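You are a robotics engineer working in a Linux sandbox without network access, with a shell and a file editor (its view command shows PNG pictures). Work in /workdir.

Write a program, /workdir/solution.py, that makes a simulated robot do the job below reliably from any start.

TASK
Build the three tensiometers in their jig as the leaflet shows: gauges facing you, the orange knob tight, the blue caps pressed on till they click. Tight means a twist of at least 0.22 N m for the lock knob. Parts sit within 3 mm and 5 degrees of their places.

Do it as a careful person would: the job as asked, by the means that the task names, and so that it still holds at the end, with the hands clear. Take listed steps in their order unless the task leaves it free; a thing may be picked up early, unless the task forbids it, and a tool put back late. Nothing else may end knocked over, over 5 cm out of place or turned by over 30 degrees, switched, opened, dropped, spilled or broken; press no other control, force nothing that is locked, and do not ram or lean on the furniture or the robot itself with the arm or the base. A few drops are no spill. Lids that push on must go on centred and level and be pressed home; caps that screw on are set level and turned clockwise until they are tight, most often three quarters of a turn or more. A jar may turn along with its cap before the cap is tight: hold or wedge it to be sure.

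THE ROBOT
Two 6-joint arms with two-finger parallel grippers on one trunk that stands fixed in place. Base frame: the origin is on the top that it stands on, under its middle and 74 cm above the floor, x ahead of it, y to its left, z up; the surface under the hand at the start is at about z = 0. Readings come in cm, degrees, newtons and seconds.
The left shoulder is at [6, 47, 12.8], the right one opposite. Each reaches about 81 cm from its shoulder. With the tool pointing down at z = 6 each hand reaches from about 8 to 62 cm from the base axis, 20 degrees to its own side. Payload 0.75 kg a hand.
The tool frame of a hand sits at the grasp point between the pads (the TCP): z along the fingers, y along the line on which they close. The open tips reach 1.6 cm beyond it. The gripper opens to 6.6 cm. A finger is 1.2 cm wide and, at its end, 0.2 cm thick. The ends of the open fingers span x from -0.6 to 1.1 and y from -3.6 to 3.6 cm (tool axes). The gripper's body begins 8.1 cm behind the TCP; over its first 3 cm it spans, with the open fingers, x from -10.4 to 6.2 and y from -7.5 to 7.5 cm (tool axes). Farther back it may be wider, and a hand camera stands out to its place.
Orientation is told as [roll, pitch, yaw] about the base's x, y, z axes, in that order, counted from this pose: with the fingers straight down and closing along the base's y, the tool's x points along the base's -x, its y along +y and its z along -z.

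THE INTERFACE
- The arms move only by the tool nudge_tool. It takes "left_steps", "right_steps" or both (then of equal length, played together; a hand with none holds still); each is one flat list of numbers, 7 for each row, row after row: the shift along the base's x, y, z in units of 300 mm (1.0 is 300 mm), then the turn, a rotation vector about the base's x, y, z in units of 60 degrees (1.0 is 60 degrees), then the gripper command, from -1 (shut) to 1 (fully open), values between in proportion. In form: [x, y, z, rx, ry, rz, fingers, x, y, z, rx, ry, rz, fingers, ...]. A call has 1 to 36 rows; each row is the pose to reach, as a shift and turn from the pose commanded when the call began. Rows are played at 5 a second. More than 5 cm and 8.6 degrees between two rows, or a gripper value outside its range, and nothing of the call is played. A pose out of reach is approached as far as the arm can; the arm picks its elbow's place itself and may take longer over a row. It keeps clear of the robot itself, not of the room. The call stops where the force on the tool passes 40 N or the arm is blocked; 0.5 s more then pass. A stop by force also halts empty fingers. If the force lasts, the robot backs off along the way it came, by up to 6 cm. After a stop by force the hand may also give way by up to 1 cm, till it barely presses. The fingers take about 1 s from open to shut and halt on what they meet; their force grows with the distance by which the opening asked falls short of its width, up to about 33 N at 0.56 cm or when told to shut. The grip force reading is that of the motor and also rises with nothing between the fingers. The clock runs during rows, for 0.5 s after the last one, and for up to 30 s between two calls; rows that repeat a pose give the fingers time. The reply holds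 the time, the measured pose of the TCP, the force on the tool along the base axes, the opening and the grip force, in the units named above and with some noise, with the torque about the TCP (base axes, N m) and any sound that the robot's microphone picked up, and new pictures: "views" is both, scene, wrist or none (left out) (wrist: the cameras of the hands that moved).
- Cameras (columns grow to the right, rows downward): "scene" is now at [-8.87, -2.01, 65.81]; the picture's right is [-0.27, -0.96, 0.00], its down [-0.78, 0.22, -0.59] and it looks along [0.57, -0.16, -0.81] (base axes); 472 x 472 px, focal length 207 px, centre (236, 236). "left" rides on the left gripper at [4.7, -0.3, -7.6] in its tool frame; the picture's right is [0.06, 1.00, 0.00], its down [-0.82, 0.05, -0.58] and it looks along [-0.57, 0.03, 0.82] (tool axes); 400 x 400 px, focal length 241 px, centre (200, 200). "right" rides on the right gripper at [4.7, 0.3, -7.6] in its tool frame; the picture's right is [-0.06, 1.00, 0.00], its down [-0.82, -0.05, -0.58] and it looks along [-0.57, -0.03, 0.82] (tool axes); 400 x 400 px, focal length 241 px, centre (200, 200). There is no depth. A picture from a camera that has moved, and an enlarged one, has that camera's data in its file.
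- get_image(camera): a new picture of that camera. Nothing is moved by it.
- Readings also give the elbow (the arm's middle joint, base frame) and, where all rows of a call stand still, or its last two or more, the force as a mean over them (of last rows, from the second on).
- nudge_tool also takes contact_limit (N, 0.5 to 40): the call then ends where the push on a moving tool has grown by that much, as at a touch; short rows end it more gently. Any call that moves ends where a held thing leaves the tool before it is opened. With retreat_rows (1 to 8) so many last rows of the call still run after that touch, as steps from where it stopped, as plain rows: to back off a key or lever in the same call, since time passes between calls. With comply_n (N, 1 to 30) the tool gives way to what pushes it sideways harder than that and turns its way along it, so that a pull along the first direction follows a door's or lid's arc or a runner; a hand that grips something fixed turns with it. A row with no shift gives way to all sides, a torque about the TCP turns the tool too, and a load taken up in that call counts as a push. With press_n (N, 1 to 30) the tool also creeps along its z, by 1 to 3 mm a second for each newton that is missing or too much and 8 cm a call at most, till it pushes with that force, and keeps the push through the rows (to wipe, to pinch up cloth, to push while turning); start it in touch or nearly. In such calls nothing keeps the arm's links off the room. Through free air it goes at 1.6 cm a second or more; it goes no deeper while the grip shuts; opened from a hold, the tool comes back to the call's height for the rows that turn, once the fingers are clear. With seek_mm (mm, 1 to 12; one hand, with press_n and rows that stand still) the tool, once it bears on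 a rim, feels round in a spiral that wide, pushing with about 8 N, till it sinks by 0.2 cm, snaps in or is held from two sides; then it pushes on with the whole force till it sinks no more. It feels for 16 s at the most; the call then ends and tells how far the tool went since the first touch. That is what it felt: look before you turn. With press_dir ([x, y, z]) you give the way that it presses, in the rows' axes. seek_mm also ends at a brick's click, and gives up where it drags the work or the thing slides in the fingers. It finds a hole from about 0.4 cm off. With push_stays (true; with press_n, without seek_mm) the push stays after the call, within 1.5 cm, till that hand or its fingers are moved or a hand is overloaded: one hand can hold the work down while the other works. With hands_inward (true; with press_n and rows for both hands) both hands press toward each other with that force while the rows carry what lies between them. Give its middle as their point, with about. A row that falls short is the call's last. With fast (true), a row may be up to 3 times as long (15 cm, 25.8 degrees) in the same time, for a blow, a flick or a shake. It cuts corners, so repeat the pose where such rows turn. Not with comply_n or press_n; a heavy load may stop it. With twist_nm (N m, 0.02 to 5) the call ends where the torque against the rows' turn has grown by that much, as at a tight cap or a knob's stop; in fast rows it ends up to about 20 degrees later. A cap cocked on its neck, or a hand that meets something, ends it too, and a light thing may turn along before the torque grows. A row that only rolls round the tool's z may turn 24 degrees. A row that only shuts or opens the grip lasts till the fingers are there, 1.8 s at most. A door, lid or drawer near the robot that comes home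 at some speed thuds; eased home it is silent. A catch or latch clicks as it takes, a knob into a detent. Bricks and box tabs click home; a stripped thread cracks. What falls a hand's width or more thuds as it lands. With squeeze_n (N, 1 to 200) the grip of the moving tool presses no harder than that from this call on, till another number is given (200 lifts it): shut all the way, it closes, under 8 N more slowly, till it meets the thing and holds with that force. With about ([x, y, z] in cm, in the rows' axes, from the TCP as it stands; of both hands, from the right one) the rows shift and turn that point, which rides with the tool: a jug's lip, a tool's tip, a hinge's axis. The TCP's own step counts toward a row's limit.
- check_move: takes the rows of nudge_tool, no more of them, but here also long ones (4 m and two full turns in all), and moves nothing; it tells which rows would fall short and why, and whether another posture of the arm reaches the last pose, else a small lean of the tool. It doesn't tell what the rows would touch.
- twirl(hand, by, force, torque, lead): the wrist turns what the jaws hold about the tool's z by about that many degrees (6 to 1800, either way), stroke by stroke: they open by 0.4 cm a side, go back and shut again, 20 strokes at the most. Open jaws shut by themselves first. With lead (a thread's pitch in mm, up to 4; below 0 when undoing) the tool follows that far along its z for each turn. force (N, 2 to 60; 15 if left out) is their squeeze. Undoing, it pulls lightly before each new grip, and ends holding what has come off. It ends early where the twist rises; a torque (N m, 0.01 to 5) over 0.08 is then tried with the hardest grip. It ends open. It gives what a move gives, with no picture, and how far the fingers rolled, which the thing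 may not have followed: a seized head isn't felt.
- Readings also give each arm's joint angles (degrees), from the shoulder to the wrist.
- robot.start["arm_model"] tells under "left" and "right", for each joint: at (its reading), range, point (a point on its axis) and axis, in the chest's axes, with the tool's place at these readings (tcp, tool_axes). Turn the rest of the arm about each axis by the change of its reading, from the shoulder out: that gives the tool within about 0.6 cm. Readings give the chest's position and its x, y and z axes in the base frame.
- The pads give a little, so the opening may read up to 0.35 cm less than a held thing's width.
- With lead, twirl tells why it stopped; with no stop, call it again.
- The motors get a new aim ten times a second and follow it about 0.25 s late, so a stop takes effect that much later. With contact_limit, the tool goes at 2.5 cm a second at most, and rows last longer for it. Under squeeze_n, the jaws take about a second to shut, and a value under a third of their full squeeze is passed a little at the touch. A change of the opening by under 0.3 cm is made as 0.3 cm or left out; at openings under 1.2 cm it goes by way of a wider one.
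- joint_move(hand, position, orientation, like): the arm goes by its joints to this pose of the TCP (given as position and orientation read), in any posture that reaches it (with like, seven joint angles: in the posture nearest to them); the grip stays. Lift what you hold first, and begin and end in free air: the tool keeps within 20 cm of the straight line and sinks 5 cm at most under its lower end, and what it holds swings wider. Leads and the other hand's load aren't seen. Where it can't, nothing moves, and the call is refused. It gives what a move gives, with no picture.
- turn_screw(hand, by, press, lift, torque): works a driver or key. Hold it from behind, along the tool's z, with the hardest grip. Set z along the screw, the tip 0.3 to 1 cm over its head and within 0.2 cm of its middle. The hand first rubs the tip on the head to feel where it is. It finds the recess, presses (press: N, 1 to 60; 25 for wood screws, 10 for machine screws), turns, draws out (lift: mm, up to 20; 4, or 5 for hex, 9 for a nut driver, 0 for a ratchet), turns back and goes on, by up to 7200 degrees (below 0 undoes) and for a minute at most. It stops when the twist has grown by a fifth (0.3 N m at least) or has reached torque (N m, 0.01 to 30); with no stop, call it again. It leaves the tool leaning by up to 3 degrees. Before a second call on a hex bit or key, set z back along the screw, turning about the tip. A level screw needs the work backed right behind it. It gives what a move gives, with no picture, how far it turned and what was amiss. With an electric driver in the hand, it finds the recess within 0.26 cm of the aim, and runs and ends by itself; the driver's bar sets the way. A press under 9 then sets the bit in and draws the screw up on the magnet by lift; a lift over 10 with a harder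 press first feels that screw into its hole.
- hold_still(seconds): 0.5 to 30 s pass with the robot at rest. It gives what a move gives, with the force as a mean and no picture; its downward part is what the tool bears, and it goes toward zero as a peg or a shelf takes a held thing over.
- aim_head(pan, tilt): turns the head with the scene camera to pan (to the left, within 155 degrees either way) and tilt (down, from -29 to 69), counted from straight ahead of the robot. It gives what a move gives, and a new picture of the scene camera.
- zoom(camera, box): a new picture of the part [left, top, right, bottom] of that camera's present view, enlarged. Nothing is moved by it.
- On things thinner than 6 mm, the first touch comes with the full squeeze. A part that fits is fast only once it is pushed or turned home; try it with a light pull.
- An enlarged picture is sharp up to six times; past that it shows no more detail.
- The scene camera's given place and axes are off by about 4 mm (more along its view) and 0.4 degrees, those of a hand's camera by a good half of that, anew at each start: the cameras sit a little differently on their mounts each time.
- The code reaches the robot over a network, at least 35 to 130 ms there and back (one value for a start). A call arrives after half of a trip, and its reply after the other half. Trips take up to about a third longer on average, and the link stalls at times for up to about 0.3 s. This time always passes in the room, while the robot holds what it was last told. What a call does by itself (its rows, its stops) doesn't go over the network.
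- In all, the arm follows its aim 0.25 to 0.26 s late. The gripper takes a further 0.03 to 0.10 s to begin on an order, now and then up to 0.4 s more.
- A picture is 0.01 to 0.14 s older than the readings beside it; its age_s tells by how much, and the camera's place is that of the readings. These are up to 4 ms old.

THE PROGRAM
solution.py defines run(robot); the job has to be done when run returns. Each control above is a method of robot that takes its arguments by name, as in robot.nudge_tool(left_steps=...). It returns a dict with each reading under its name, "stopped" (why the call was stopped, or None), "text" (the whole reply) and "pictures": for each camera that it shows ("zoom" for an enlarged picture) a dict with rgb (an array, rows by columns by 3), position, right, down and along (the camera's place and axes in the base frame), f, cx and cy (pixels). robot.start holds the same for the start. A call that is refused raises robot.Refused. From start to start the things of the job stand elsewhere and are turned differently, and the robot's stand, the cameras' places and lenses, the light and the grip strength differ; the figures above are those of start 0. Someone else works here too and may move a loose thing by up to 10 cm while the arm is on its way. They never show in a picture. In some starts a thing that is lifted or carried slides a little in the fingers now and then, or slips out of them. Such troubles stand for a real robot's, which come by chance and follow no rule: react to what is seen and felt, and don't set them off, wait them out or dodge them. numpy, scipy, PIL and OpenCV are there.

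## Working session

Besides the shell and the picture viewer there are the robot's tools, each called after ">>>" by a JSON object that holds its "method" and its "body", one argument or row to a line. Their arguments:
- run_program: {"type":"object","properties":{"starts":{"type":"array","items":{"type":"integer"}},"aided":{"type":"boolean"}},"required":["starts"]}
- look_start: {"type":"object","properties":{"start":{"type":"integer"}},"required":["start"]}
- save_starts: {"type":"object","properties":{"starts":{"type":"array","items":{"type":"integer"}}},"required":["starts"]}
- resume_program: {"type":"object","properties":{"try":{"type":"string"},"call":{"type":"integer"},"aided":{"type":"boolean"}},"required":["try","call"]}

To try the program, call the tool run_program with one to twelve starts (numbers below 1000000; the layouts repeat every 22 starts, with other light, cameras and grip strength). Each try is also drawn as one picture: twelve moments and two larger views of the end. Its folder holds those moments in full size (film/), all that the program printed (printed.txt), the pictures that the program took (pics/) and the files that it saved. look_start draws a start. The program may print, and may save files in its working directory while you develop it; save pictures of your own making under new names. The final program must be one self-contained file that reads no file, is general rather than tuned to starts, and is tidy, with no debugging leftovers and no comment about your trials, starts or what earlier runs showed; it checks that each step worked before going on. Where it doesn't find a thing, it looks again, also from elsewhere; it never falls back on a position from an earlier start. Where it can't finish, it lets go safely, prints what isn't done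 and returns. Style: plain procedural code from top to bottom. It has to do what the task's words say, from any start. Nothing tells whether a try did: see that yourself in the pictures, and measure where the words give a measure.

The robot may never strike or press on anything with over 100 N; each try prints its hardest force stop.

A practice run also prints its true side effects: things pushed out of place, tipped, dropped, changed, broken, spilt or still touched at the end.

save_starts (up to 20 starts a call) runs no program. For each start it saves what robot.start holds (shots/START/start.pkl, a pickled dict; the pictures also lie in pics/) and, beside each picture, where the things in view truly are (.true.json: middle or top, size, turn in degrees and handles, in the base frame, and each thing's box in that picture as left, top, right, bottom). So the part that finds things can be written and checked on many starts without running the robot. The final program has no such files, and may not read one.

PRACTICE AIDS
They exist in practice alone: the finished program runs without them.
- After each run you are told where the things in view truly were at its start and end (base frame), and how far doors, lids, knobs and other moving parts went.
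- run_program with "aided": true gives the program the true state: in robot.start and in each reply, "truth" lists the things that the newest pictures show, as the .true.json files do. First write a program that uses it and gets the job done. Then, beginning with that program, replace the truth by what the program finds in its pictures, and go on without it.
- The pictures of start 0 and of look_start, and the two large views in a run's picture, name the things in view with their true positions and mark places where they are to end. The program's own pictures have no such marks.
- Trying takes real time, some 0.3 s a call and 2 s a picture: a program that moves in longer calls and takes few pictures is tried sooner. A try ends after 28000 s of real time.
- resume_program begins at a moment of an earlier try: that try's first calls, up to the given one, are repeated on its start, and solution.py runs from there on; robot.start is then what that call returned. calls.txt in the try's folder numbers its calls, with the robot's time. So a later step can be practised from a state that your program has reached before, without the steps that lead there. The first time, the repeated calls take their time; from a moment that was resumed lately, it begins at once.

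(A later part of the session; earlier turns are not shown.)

```bash
cd /workdir && ls && wc -l src/*.py dbg.py && cat src/a_base.py src/b_things.py
```

```text
__pycache__
build.py
core.py
dbg.py
dev.py
ov.py
pics
runs
shots
solution.py
src
start0
tile.py
tmp
vis.py
  182 src/a_base.py
   57 src/b_things.py
  208 src/c_model.py
  207 src/d_see.py
  102 src/e_find.py
  149 src/f_move.py
   36 src/g_plan.py
   52 src/h_job.py
   48 dbg.py
 1041 total
"""Builds three tensiometers in their jig.

Lengths are in cm, angles in radians unless a name says otherwise. The program keeps a model of the
things, the arms and the cameras, with one covariance for all of it, and corrects that model by the
edges in each picture. Every part is looked at before it is taken, in the hand, and after it is set.
"""
import cv2
import numpy as np
from scipy.spatial import ConvexHull
from scipy.spatial.transform import Rotation

DEG = np.pi / 180
X, Y, Z = np.eye(3)
HANDS = ('left', 'right')

link = {}     # the robot, its newest reply and the random numbers
world = {}    # name: parent, pose in the parent, shape, and slot in the covariance
arms = {}     # hand: geometry, readings, error terms and the commanded state
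belief = {}   # the covariance, and each camera's colour of the mat


# ---------------------------------------------------------------- frames

def frame(rotvec=(0, 0, 0), at=(0, 0, 0)):
    T = np.eye(4)
    T[:3, :3] = cv2.Rodrigues(np.array(rotvec, float))[0]
    T[:3, 3] = at
    return T


def shift(x=0, y=0, z=0):
    return frame(at=(x, y, z))


def inv(T):
    return np.linalg.inv(T)


def apply(T, points):
    return np.asarray(points, float) @ T[:3, :3].T + T[:3, 3]


def moved(T, step):
    """T after a shift and a turn along its own axes."""
    return T @ frame(step[3:], step[:3])


def difference(A, B):
    """The shift and the turn, along the outer axes, that lead from B to A."""
    return np.r_[A[:3, 3] - B[:3, 3], Rotation.from_matrix(A[:3, :3] @ B[:3, :3].T).as_rotvec()]


def displaced(T, step):
    """T after a shift and a turn along the outer axes."""
    out = frame(step[3:]) @ T
    out[:3, 3] = T[:3, 3] + step[:3]
    return out


def adjoint(T):
    R = T[:3, :3]
    return np.block([[R, np.cross(T[:3, 3], R.T).T], [np.zeros((3, 3)), R]])


def pointing(heading, lean):
    """The tool pointing down, then leant toward a heading; its camera lies on the low side."""
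    return frame(Z * heading) @ frame(Y * (np.pi - lean))


def tilt_of(T):
    return np.arccos(np.clip(T[2, 2], -1, 1))


def yaw_of(T):
    return np.arctan2(T[1, 0], T[0, 0])


def norm(v):
    return np.linalg.norm(v, axis=-1)


# ---------------------------------------------------------------- shapes

def rod(radius, low, high, base=np.eye(4), bore=0, rings=None, sides=True, colour=None):
    """A cylinder or tube along z; rings are the (radius, z) of the circles that show on it."""
    rings = [(radius, low), (radius, high)] if rings is None else rings
    return dict(base=base, radius=radius, span=(low, high), bore=bore, rings=rings, sides=sides, colour=colour)


def hull(corners, lines=(), colour=None):
    """A convex solid; lines are the pairs of corners between which an edge shows."""
    corners = np.array(corners, float)
    planes = np.unique(ConvexHull(corners).equations.round(6), axis=0)
    return dict(corners=corners, planes=planes, lines=lines, colour=colour)


def block(low, high, colour=None):
    corners = [(x, y, z) for x in (low[0], high[0]) for y in (low[1], high[1]) for z in (low[2], high[2])]
    lines = [(i, i + bit) for bit in (1, 2, 4) for i in range(8) if not i & bit]
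    return hull(corners, lines if colour else (), colour)


def circle(radius, z, count):
    angle = np.arange(count) * 2 * np.pi / count
    return np.c_[radius * np.cos(angle), radius * np.sin(angle), np.full(count, z)]


def outline(shape, eye, spacing):
    """Points on the edges and contours that an eye could see, and the edges' directions there."""
    points, directions = [np.zeros((0, 3))], [np.zeros((0, 3))]
    for solid in shape:
        if 'planes' in solid:
            lines = [solid['corners'][list(pair)] for pair in solid['lines']]
        else:
            base, radius, lines = solid['base'], solid['radius'], []
            for ring, z in solid['rings']:
                around = circle(ring, z, max(10, int(2 * np.pi * ring / spacing)))
                points.append(apply(base, around))
                directions.append(np.cross(Z, around) / ring @ base[:3, :3].T)
            x, y, _ = apply(inv(base), eye)
            for side in (-1, 1) if solid['sides'] else ():
                angle = np.arctan2(y, x) + side * np.arccos(min(1, radius / np.hypot(x, y)))
                lines.append(apply(base, [(radius * np.cos(angle), radius * np.sin(angle), z) for z in solid['span']]))
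        for a, b in lines:
            count = max(2, int(norm(b - a) / spacing))
            points.append(a + np.outer((np.arange(count) + 0.5) / count, b - a))
            directions.append(np.tile((b - a) / norm(b - a), (count, 1)))
    return np.vstack(points), np.vstack(directions)


def hides(shape, eye, points, margin):
    """Which of the points the shape, grown by a margin, hides from the eye."""
    hidden = np.zeros(len(points), bool)
    for solid in shape:
        if 'planes' in solid:
            normals, offsets = solid['planes'][:, :3], solid['planes'][:, 3] - margin
            rate = (points - eye) @ normals.T + 1e-9
            crossing = -(normals @ eye + offsets) / rate
            hidden |= np.where(rate < 0, crossing, 0).max(1).clip(0) < np.where(rate > 0, crossing, 1).min(1).clip(None, 1)
            continue
        back = inv(solid['base'])
        start = apply(back, eye)
        ray = apply(back, points) - start + 1e-9
        square = ray[:, 0] ** 2 + ray[:, 1] ** 2
        nearest = -(ray[:, :2] @ start[:2]) / square
        outer, inner = (np.sqrt((nearest ** 2 - (start[:2] @ start[:2] - radius ** 2) / square).clip(0))
                        for radius in (solid['radius'] + margin, max(0, solid['bore'] - margin)))
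        ends = (np.add(solid['span'], (-margin, margin))[:, None] - start[2]) / ray[:, 2]
        enter = np.maximum(ends.min(0), nearest - outer).clip(0)
        leave = np.minimum(ends.max(0), nearest + outer).clip(None, 1)
        hidden |= (enter < leave) & ((solid['bore'] == 0) | (enter < nearest - inner) | (leave > nearest + inner))
    return hidden


def distance_to(shape, points):
    """About how far each point lies outside the shape."""
    out = np.full(len(points), np.inf)
    for solid in shape:
        if 'planes' in solid:
            far = (points @ solid['planes'][:, :3].T + solid['planes'][:, 3]).max(1)
        else:
            own = apply(inv(solid['base']), points)
            beside = norm(own[:, :2]) - solid['radius']
            beyond = np.maximum(solid['span'][0] - own[:, 2], own[:, 2] - solid['span'][1])
            far = np.where((beside > 0) & (beyond > 0), np.hypot(beside, beyond), np.maximum(beside, beyond))
        out = np.minimum(out, far)
    return out


def skin(shape, spacing):
    """Points spread over the surface of a shape."""
    points = []
    for solid in shape:
        if 'planes' in solid:
            for a, b, c in solid['corners'][ConvexHull(solid['corners']).simplices]:
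                count = 1 + int(max(norm(b - a), norm(c - a), norm(c - b)) / spacing)
                points += [[a + ((b - a) * i + (c - a) * j) / count] for i in range(count + 1) for j in range(count + 1 - i)]
        else:
            for z in np.linspace(*solid['span'], 2 + int(np.ptp(solid['span']) / spacing)):
                points.append(apply(solid['base'], circle(solid['radius'], z, 6 + int(6 * solid['radius'] / spacing))))
    points = np.vstack(points)
    return points[np.unique((points * 2 / spacing).round(), axis=0, return_index=True)[1]]


# ---------------------------------------------------------------- the things of the job
# Each has its origin in the middle of its underside, its front toward -x and its length along y.

STATIONS = {'red': 7.5, 'yellow': 0, 'green': -7.5}
SHAFT_LENGTH = {'red': 7.5, 'yellow': 9.5, 'green': 11.5}
PLATE_TOP, POST_TOP, POST_Y, BOARD_TOP, BAR_THICKNESS = 1.4, 10.4, 13.5, 1.6, 1.2
SHAFT_FOOT = PLATE_TOP + 5.0

JIG = [block((-4.5, -15.5, 0), (4.5, 15.5, PLATE_TOP), 'grey')]
JIG += [rod(1.85, PLATE_TOP, 4.4, shift(y=y), 1.4, [(1.85, PLATE_TOP), (1.85, 4.4), (1.38, 4.4), (1.13, 4.2)]) for y in STATIONS.values()]
JIG += [rod(0.85, PLATE_TOP, POST_TOP, shift(y=y)) for y in (POST_Y, -POST_Y)]
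JIG += [rod(0.29, POST_TOP, top, shift(y=y), rings=()) for y, top in ((POST_Y, 12.0), (-POST_Y, 12.9))]

SHAFT_BOARD = [block((-7.5, -9.5, 0), (7.5, 9.5, BOARD_TOP), 'wood')]
SHAFT_BOARD += [rod(1.8, BOARD_TOP, 3.6, shift(-4.2, y), 1.27, [(1.8, BOARD_TOP), (1.8, 3.6), (1.27, 3.6)]) for y in (6.2, 0, -6.2)]
GAUGE_BOARD = [block((-4, -10.5, 0), (4, 10.5, BOARD_TOP), 'wood')]

BAR = [block((-2, -15, 0), (2, 15, BAR_THICKNESS), 'dark')]
BAR += [rod(radius, BAR_THICKNESS, BAR_THICKNESS, shift(y=y), rings=[(radius, BAR_THICKNESS)], sides=False)
        for y, radius in ((POST_Y, 0.32), (7.5, 1.19), (0, 1.19), (-7.5, 1.19), (-POST_Y, 0.32))]

TIP = [rod(1.07, 0.6, 4.25, rings=()), rod(1.1, 4.25, 5.0, colour='black'),
       rod(0.72, 5.0, 6.38, rings=[(0.6, 6.5), (0.72, 6.38)], colour='black')]
HEAD = [rod(1.5, 0, 4.5, colour='white'), rod(0.8, 4.5, 5.5), rod(2.0, 2.1, 3.5, frame(-Y * np.pi / 2, (0, 0, 2.8)))]
KNOB = [rod(1.45, 0.9, 2.1, rings=[(1.45, 2.1), (0.33, 2.1)], colour='orange'), rod(0.8, 0, 0.9, rings=[(0.8, 0)])]
CAP = [rod(1.2, 0, 1.8, colour='blue')]


def shaft_shape(colour):
    top = SHAFT_LENGTH[colour]
    return [rod(1.1, 0, top - 0.15, rings=[(1.1, 0), (1.1, top - 0.15), (0.75, top)], colour=colour)]


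def finger_shape(opening, side):
    """One finger in the tool's frame; only the edges at its end are tracked."""
    blade = [(0.86, 0.0, 1.72), (-0.17, 0.0, 1.69), (-2.74, 0.715, -5.36), (2.08, 0.47, -3.98), (1.79, 2.746, -3.57), (-2.4, 2.6, -5.36)]
    root = [(x, y, z) for y in (0.55, 2.7) for x, z in ((2.08, -3.98), (2.7, -4.6), (2.8, -5.4), (2.2, -8.1), (-2.0, -8.1), (-2.7, -5.5))]
    return [hull([(x, side * (y + opening / 2), z) for x, y, z in corners], lines)
            for corners, lines in ((blade, ((0, 1), (1, 2), (0, 4))), (root, ()))]


PALM = [block((-2.6, -7.5, -11.1), (3.5, 7.5, -8.1)), block((-2.6, -3, -20), (2.6, 3, -11.1)),
        block((-10.4, -2.3, -15), (-2.6, 2.3, -9))]
HAND_CAMERA = [block((3.2, -1.5, -10), (6.2, 1.5, -7))]
ARM_FOOT = [rod(10.2, -12.8, -12, rings=(), sides=False), rod(6.6, -12, -5, rings=(), sides=False),
            rod(4.5, -5, 2.5, rings=(), sides=False)]
MAST = [rod(4, 0, 2, rings=(), sides=False), rod(2.3, 0, 45, frame(-Y * 14 * DEG), rings=(), sides=False)]

# Bounds on brightness, red against blue and green against both, as logarithms relative to the mat.
COLOURS = {'red': ((-2.5, 1.0, -1.5), (0.6, 4, -0.15)), 'yellow': ((-1.5, 1.0, 0.25), (1.2, 4, 1.5)),
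           'green': ((-2, -0.3, 0.25), (0.6, 0.8, 1.5)), 'blue': ((-2, -3, -0.35), (0.8, -0.3, 0.25)),
           'orange': ((-1.2, 1.15, -0.15), (1, 4, 0.3)), 'wood': ((-1, 0.6, -0.12), (0.6, 1.3, 0.18)),
           'grey': ((-0.3, 0.15, -0.1), (0.8, 0.6, 0.15)), 'dark': ((-1.3, 0.1, -0.12), (-0.25, 0.55, 0.1)),
           'white': ((-0.7, 0.15, -0.1), (1.3, 0.95, 0.2)), 'black': ((-4, -0.4, -0.4), (-0.8, 1.2, 0.4)),
           'paper': ((0.25, 0.15, -0.1), (1.5, 0.7, 0.15))}
```

```bash
cd /workdir && cat src/c_model.py src/d_see.py
```

```text
# ---------------------------------------------------------------- the arms
# Joints: waist, upper arm from the vertical, elbow, forearm roll, wrist pitch, wrist roll.

JOINT_AXES = (Z, Y, Y, Z, Y, Z)
JOINT_LOW = np.array([-170, -88, 0, -172, 0, -172]) * DEG
JOINT_HIGH = np.array([170, 80, 164, 172, 123, 172]) * DEG
LINK_MASS = np.array([0, 0.8, 0.75, 0, 0.95, 0])


def chain(hand, joints):
    """The frames of the six joints and of the tool."""
    T, frames = shift(*arms[hand]['shoulder']), []
    for axis, angle, length in zip(JOINT_AXES, joints, arms[hand]['lengths']):
        frames.append(T @ frame(axis * angle))
        T = frames[-1] @ shift(z=length)
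    return frames + [T]


def joints_for(hand, T):
    """The joints that bring the tool to T with the wrist bent forward; the elbow is 0 if out of reach."""
    _, upper, fore, _, last, _ = arms[hand]['lengths']
    x, y, z = T[:3, 3] - last * T[:3, 2] - arms[hand]['shoulder']
    elbow = np.arccos(np.clip((x * x + y * y + z * z - upper ** 2 - fore ** 2) / (2 * upper * fore), -1, 1))
    waist = np.arctan2(y, x)
    shoulder = np.arctan2(np.hypot(x, y), z) - np.arctan2(fore * np.sin(elbow), upper + fore * np.cos(elbow))
    M = (frame(Z * waist) @ frame(Y * (shoulder + elbow))).T @ T
    return np.array([waist, shoulder, elbow, np.arctan2(M[1, 2], M[0, 2]), tilt_of(M), np.arctan2(M[2, 1], -M[2, 0])])


def twists(frames):
    """How a turn of each joint moves the tool's frame, about the origin."""
    axes = np.array([T[:3, :3] @ axis for T, axis in zip(frames, JOINT_AXES)])
    return np.c_[np.cross([T[:3, 3] for T in frames[:6]], axes), axes].T


def weight_torques(hand, joints):
    """The torque of the arm's own weight on each joint, in N m."""
    frames = chain(hand, joints)
    centres = np.array([(a[:3, 3] + b[:3, 3]) / 2 for a, b in zip(frames, frames[1:])])
    centres[4] = apply(frames[6], (-1, 0, -11))
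    loads = np.c_[np.outer(LINK_MASS, -Z), np.cross(centres, -Z) * LINK_MASS[:, None]] * 0.098
    return np.einsum('ij,ji->i', np.cumsum(loads[::-1], 0)[::-1], twists(frames))


def error_terms(hand, joints):
    """How the true joints depend on an arm's unknown offsets and on its unknown give under its weight."""
    return np.c_[np.eye(6), np.diag(weight_torques(hand, joints))]


def true_joints(hand, joints):
    return joints + error_terms(hand, joints) @ arms[hand]['errors']


def joints_to_read(hand, T):
    """What the joints will read when the tool truly is at T."""
    wanted = joints_for(hand, T @ inv(world[hand]['local']))
    guess = 2 * wanted - true_joints(hand, wanted)
    return guess + wanted - true_joints(hand, guess)


# ---------------------------------------------------------------- the model

def spread(across, up, tilt_deg, turn_deg):
    return np.array([across, across, up, tilt_deg * DEG, tilt_deg * DEG, turn_deg * DEG])


def new_slot(deviations):
    size = len(belief['covariance'])
    belief['covariance'] = np.pad(belief['covariance'], (0, len(deviations)))
    belief['covariance'][size:, size:] = np.diag(np.square(deviations))
    return slice(size, size + len(deviations))


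def put(name, parent, local, deviations, shape=None):
    """Enters a thing in the model, or sets it anew, forgetting what was known of its place."""
    if name not in world:
        world[name] = dict(slot=new_slot(deviations), shape=shape or [])
    world[name].update(parent=parent, local=local)
    slot, covariance = world[name]['slot'], belief['covariance']
    covariance[slot, :] = covariance[:, slot] = 0
    covariance[slot, slot] = np.diag(np.square(deviations))


def loosen(name, deviations, keep=1.0):
    """Takes in that a thing may have moved against its parent."""
    slot, covariance = world[name]['slot'], belief['covariance']
    covariance[slot, :] *= keep
    covariance[:, slot] *= keep
    covariance[slot, slot] += np.diag(np.square(deviations))


def attach(name, parent, deviations):
    """Hands a thing over to another parent, where it is."""
    T, carry = pose(name), np.eye(len(belief['covariance']))
    carry[world[name]['slot']] = inv(adjoint(T)) @ (sensitivity(name) - sensitivity(parent))
    belief['covariance'] = carry @ belief['covariance'] @ carry.T
    world[name].update(parent=parent, local=inv(pose(parent)) @ T)
    loosen(name, deviations)


def pose(name):
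    if name is None:
        return np.eye(4)
    if name in HANDS:
        return chain(name, true_joints(name, arms[name]['joints']))[6] @ world[name]['local']
    return pose(world[name]['parent']) @ world[name]['local']


def sensitivity(name):
    """How the errors of the model move a thing, as twists about the origin."""
    if name is None:
        return np.zeros((6, len(belief['covariance'])))
    J = sensitivity(world[name]['parent'])
    J[:, world[name]['slot']] = adjoint(pose(name))
    if name in HANDS:
        joints = arms[name]['joints']
        J[:, arms[name]['slot']] = twists(chain(name, true_joints(name, joints))) @ error_terms(name, joints)
    return J


def correct(errors):
    for node in world.values():
        node['local'] = moved(node['local'], errors[node['slot']])
    for arm in arms.values():
        arm['errors'] = arm['errors'] + errors[arm['slot']]


def riders(name):
    """A thing and all that rides on it."""
    return [name] + [rider for child, node in world.items() if node['parent'] == name for rider in riders(child)]


def hand_shape(opening):
    return finger_shape(opening, -1) + finger_shape(opening, 1) + PALM


def arm_shape(hand, joints):
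    frames, lengths = chain(hand, joints), arms[hand]['lengths']
    return [rod(3, 0, lengths[1] + 2, frames[1] @ frame(-Y * 11 * DEG)), rod(3.8, -7, lengths[2] + 3, frames[2])]


def note_pose(hand, T):
    """Takes in a reading of the tool's pose; what the error terms miss fades as the arm moves on."""
    arm = arms[hand]
    joints = arm['coarse joints'].copy()
    for _ in range(2):
        frames = chain(hand, joints)
        J = inv(adjoint(frames[6])) @ twists(frames)
        J, miss = J * (scale := spread(1, 1, 500, 500))[:, None], difference(inv(frames[6]) @ T, np.eye(4)) * scale
        joints += np.linalg.solve(J.T @ J + 0.01 * np.eye(6), J.T @ miss)
    keep = np.exp(-norm(joints - arm['joints']) / (60 * DEG))
    arm['joints'] = joints
    world[hand]['local'] = moved(np.eye(4), keep * difference(world[hand]['local'], np.eye(4)))
    loosen(hand, spread(0.08, 0.08, 0.2, 0.2) * np.sqrt(1 - keep ** 2), keep)


def tool_reading(reply, hand):
    R = Rotation.from_euler('xyz', reply[hand + '_orientation'], degrees=True)
    return frame(R.as_rotvec(), reply[hand + '_position']) @ pointing(0, 0)


def joint_reading(reply, hand):
    side = -1 if hand == 'left' else 1
    return np.delete(reply[hand + '_joint angles'], 2) * DEG * (side, 1, 1, side, 1, side)


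def camera_reading(picture):
    R = Rotation.from_matrix(np.c_[picture['right'], picture['down'], picture['along']])
    return frame(R.as_rotvec(), picture['position'])


def note(reply):
    """Takes in the readings of a reply."""
    link['reply'] = reply
    for hand, arm in arms.items():
        arm['coarse joints'] = joint_reading(reply, hand) + arm['zero']
        note_pose(hand, tool_reading(reply, hand))
        if reply[hand + '_finger_gap'] != arm.get('opening'):
            arm['opening'] = reply[hand + '_finger_gap']
            world[hand]['shape'] = hand_shape(arm['opening'])
    return reply


def begin(robot):
    """Sets up the model of the robot from its first readings."""
    start = robot.start
    for table in (link, world, arms, belief):
        table.clear()
    link.update(robot=robot, random=np.random.default_rng(0))
    belief.update(covariance=np.zeros((0, 0)), mat={})
    for hand in HANDS:
        model = start['arm_model'][hand]
        shoulder, elbow, wrist = np.array(model['point'])[[1, 3, 5]]
        arm = arms[hand] = dict(shoulder=start['chest position'] + shoulder @ start['chest axes'], grip=1.0, errors=np.zeros(12),
                                lengths=(0, norm(elbow - shoulder), norm(wrist - elbow), 0, norm(model['tcp'] - wrist), 0))
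        arm['slot'] = new_slot(np.array([1.2, 1.2, 1.5, 2, 2, 3, 0, 0.1, 0.2, 1, 1, 1]) * DEG)
        arm['joints'] = joints_for(hand, tool_reading(start, hand))
        arm['zero'] = arm['joints'] - joint_reading(start, hand)
        arm['mount'] = inv(tool_reading(start, hand)) @ camera_reading(start['pictures'][hand])
        put(hand, None, np.eye(4), spread(0.08, 0.08, 0.2, 0.2))
        put(hand + ' camera', hand, arm['mount'], spread(0.18, 0.35, 0.25, 0.25))
        put(hand + ' foot', None, shift(*arm['shoulder']), np.zeros(6), ARM_FOOT)
    put('mast', None, np.eye(4), np.zeros(6), MAST)
    note(start)
    for hand, arm in arms.items():
        arm['aim'] = arm['joints'] + sag(hand, arm['joints'])


# ---------------------------------------------------------------- seeing

def view_of(camera, picture):
    if camera in HANDS:
        note_pose(camera, camera_reading(picture) @ inv(arms[camera]['mount']))
    rgb = picture['rgb'].astype(np.float32)
    return dict(camera=camera + ' camera', f=picture['f'], centre=np.array([picture['cx'], picture['cy']]) - 0.5,
                size=len(rgb), smooth=cv2.GaussianBlur(rgb, (0, 0), 0.7), maps={})


def project(view, points):
    """The pixels of points that are given in the camera's frame."""
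    return view['f'] * points[..., :2] / np.maximum(points[..., 2:], 1e-3) + view['centre']


def sample(image, pixels):
    index = np.clip(pixels + 0.5, 0, len(image) - 1).astype(int)
    return image[index[..., 1], index[..., 0]]


def colour_features(view):
    if 'features' not in view:
        red, green, blue = np.moveaxis(np.log(view['smooth'] + 5), 2, 0)
        view['features'] = np.dstack([(red + green + blue) / 3, red - blue, green - (red + blue) / 2])
    return view['features']


def colour_mask(view, colour):
    if colour not in view['maps']:
        features = colour_features(view) - belief['mat'][view['camera']]
        view['maps'][colour] = ((features > COLOURS[colour][0]) & (features < COLOURS[colour][1])).all(2)
    return view['maps'][colour]


def edge_maps(view, blur):
    """For twelve directions, how much of an edge runs across that direction near each pixel."""
    if 'sharp' not in view['maps']:
        image, maps = np.log(view['smooth'] + 25), []
        right, down = cv2.Sobel(image, cv2.CV_32F, 1, 0) / 8, cv2.Sobel(image, cv2.CV_32F, 0, 1) / 8
        rr, rd, dd = (right * right).sum(2), (right * down).sum(2), (down * down).sum(2)
        for angle in np.arange(12) * np.pi / 12:
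            c, s = float(np.cos(angle)), float(np.sin(angle))
            across = (c * c * rr + 2 * c * s * rd + s * s * dd).clip(0)
            maps.append(((np.sqrt(across) - 1.5 * np.sqrt((rr + dd - across).clip(0)) - 0.01) / 0.05).clip(0, 1))
        view['maps']['sharp'] = maps
    if blur not in view['maps']:
        view['maps'][blur] = np.array([cv2.GaussianBlur(one, (0, 0), blur) for one in view['maps']['sharp']])
    return view['maps'][blur]


def nearest_edges(view, pixels, normals, reach):
    """How far along each normal the best edge lies, in pixels, and how clear it is (0 to 1)."""
    steps = np.arange(-2 * reach - 2, 2 * reach + 3) / 2
    along = normals[:, ::-1] * (-1, 1)
    profile = 0
    for aside in (-1.5, 0, 1.5):
        grid = ((pixels + aside * along)[:, None] + steps[:, None] * normals[:, None]).astype(np.float32)
        profile = profile + cv2.remap(view['smooth'], grid, None, cv2.INTER_CUBIC, borderMode=cv2.BORDER_REPLICATE) / 3
    slope = norm(profile[:, 2:] - profile[:, :-2]) / (profile.mean((1, 2))[:, None] + 25)
    before, middle, after = slope[:, :-2], slope[:, 1:-1], slope[:, 2:]
    peaks = (middle >= before) & (middle > after) & (middle > 0.035)
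    best = np.arange(len(pixels)), (peaks * np.sqrt(middle) * np.exp(-(steps[2:-2] / (0.8 * reach)) ** 2)).argmax(1)
    offsets = steps[2:-2][best[1]] + 0.25 * (before - after)[best] / np.minimum((before - 2 * middle + after)[best], -1e-6)
    return offsets * peaks[best], (middle[best] / 0.12).clip(0, 1) * peaks[best]


def in_sight(view, points, but=()):
    """Which points lie in the picture with nothing of the model, but the things named, before them."""
    C = pose(view['camera'])
    own = apply(inv(C), points)
    pixels = project(view, own)
    seen = (own[:, 2] > 1) & (pixels.min(1) > 4) & (pixels.max(1) < view['size'] - 5) & (points[:, 2] > -0.3)
    for hand in HANDS:
        seen[seen] = ~hides(arm_shape(hand, arms[hand]['joints']), C[:3, 3], points[seen], 0)
    for name, node in world.items():
        if name not in but and node['shape'] and seen.any():
            back, shape, margin = inv(pose(name)), node['shape'], -0.03
            if name in HANDS:
                shape, margin = (shape, 0.08) if view['camera'] == name + ' camera' else (shape + HAND_CAMERA, 0.4)
            seen[seen] = ~hides(shape, apply(back, C[:3, 3]), apply(back, points[seen]), margin)
    return seen


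def visible_edges(view, name, T, group=False):
    """Points and directions of the edges that the view would show of a thing at T, in the thing's frame."""
    eye = apply(inv(T), pose(view['camera'])[:3, 3])
    parts = [(world[rider]['shape'], inv(pose(name)) @ pose(rider)) for rider in (riders(name) if group else [name])]
    edges = [(outline(shape, apply(inv(at), eye), 4 * max(norm(eye), 8) / view['f']), at) for shape, at in parts]
    points = np.vstack([apply(at, points) for (points, _), at in edges])
    directions = np.vstack([directions @ at[:3, :3].T for (_, directions), at in edges])
    seen = in_sight(view, apply(T, points), riders(name))
    for rider in riders(name):
        back = inv(pose(rider)) @ pose(name)
        seen[seen] = ~hides(world[rider]['shape'], apply(back, eye), apply(back, points[seen]), -0.03)
    return points[seen], directions[seen]


def edge_geometry(view, T, points, directions):
    """The edges' pixels and normals, and how a step of the thing moves them along these normals."""
    M = inv(pose(view['camera'])) @ T
    own = apply(M, points)
    pixels = project(view, own)
    along = project(view, apply(M, points + 0.01 * directions)) - pixels
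    normals = along[:, ::-1] * (1, -1) / (norm(along)[:, None] + 1e-12)
    gradient = np.c_[normals, -(normals * own[:, :2]).sum(1) / own[:, 2]] * view['f'] / own[:, 2:] @ M[:3, :3]
    return pixels, normals, np.c_[gradient, np.cross(points, gradient)]


def colour_probes(view, name, T):
    """Points inside a thing's coloured solids that nothing else hides, and the mask of that colour."""
    solids = [solid for solid in world[name]['shape'] if solid['colour']]
    for solid in solids:
        if 'probes' not in solid:
            surface = skin([solid], 1.0 if 'radius' in solid else 2.5)
            solid['probes'] = 0.7 * surface + 0.3 * surface.mean(0)
    points = np.vstack([solid['probes'] for solid in solids])
    return points[in_sight(view, apply(T, points), [name])], colour_mask(view, solids[0]['colour'])


def search(view, name, T, covariance):
    """Tries many poses near T and gives the step to the one that agrees best with the picture."""
    points, directions = visible_edges(view, name, T, group=name not in HANDS)
    if len(points) < 8:
        return np.zeros(6)
    points, directions = points[::1 + len(points) // 200], directions[::1 + len(points) // 200]
    _, normals, J = edge_geometry(view, T, points, directions)
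    effect = J.T @ J / len(J)
    doubt = np.sqrt(np.trace(effect @ covariance))
    if doubt < 1.5:
        return np.zeros(6)
    bins = np.round(np.arctan2(normals[:, 1], normals[:, 0]) * 12 / np.pi).astype(int) % 12
    weights = (np.bincount(bins // 2)[bins // 2] + 8.0) ** -0.5
    probes, mask = colour_probes(view, name, T) if name not in HANDS else (np.zeros((0, 3)), None)
    M, random = inv(pose(view['camera'])) @ T, link['random']
    precision = inv(covariance)
    steps = random.normal(size=(2500 if doubt > 4 else 600, 6)) @ np.linalg.cholesky(covariance).T * 1.2
    for blur in [blur for blur in (8, 4, 2) if blur < doubt / 1.5] + [1.2]:
        R = M[:3, :3] @ Rotation.from_rotvec(steps[:, 3:]).as_matrix()
        pixels = project(view, np.vstack([points, probes]) @ R.transpose(0, 2, 1) + apply(M, steps[:, :3])[:, None])
        index = np.clip(pixels[:, :len(points)] + 0.5, 0, view['size'] - 1).astype(int)
        scores = edge_maps(view, blur)[bins, index[..., 1], index[..., 0]] @ weights
        scores *= np.exp(-0.008 * ((steps @ precision) * steps).sum(1))
        if len(probes):
            scores *= 0.3 + sample(mask, pixels[:, len(points):]).mean(1)
        best = steps[np.argsort(-scores)[:30]]
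        scatter = np.linalg.cholesky(inv(effect / blur ** 2 + 4 * precision))
        steps = np.vstack([best, np.repeat(best, 30, 0) + 0.7 * random.normal(size=(900, 6)) @ scatter.T])
    return best[0]


def match(view, name, T, covariance):
    """Fits a thing near T to the picture. Gives the step, what the edges tell of it, and how well it fits."""
    step = search(view, name, T, covariance)
    points, directions = visible_edges(view, name, moved(T, step))
    if len(points) < 12:
        return None
    for reach in (5, 4, 3, 2, 2):
        pixels, normals, J = edge_geometry(view, moved(T, step), points, directions)
        J[:, :3] = J[:, :3] @ frame(step[3:])[:3, :3].T
        offsets, clarity = nearest_edges(view, pixels, normals, reach)
        weights = clarity / (1 + (offsets / (0.35 * reach)) ** 2) / (0.4 * reach) ** 2
        information, pull = J.T @ (J * weights[:, None]), J.T @ (weights * (offsets + J @ step))
        step = covariance @ np.linalg.solve(np.eye(6) + information @ covariance, pull)
    colour = 1.0
    if name not in HANDS:
        probes, mask = colour_probes(view, name, moved(T, step))
        if len(probes):
            colour = sample(mask, project(view, apply(inv(pose(view['camera'])) @ moved(T, step), probes))).mean()
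    return dict(step=step, information=information, pull=pull, count=len(points), colour=colour,
                fit=np.mean(np.sqrt(clarity) * np.exp(-(offsets / 1.2) ** 2)))


def agrees(found):
    return found['fit'] > 0.4 and found['colour'] > 0.4


def track(view, name, within=None):
    """Corrects the model by a thing's edges. True if it shows, False if it is not there, None if it is hidden."""
    T, covariance = pose(name), belief['covariance']
    J = inv(adjoint(T)) @ (sensitivity(name) - sensitivity(view['camera']))
    ray = np.r_[apply(inv(T), pose(view['camera'])[:3, 3]), 0, 0, 0]
    flaws = np.diag(spread(0.012, 0.012, 0.12, 0.12) ** 2) + np.outer(ray, ray) * 0.002 ** 2
    expected = J @ covariance @ J.T + flaws
    found = match(view, name, T, expected if within is None else within)
    if found is None or not agrees(found):
        return found and False
    gain = covariance @ J.T @ inv(np.eye(6) + found['information'] @ expected)
    correct(gain @ found['pull'])
    covariance = covariance - gain @ found['information'] @ J @ covariance
    belief['covariance'] = (covariance + covariance.T) / 2
    return True


def snap(camera, points=None):
    """A picture from a camera, enlarged to hold these points if any are given."""
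    first = link['robot'].start['pictures'][camera]
    size = len(first['rgb'])
    box = np.array([0, 0, size, size])
    if points is not None:
        lens = dict(f=first['f'], centre=np.array([first['cx'], first['cy']]))
        pixels = project(lens, apply(inv(pose(camera + ' camera')), points)).clip(0, size)
        half = np.clip(np.ptp(pixels, axis=0).max() / 2 + 6, size / 10, size / 2)
        middle = np.clip((pixels.min(0) + pixels.max(0)) / 2, half, size - half)
        box = np.r_[middle - half, middle + half]
    return view_of(camera, link['robot'].zoom(camera=camera, box=[int(edge) for edge in box])['pictures']['zoom'])
```

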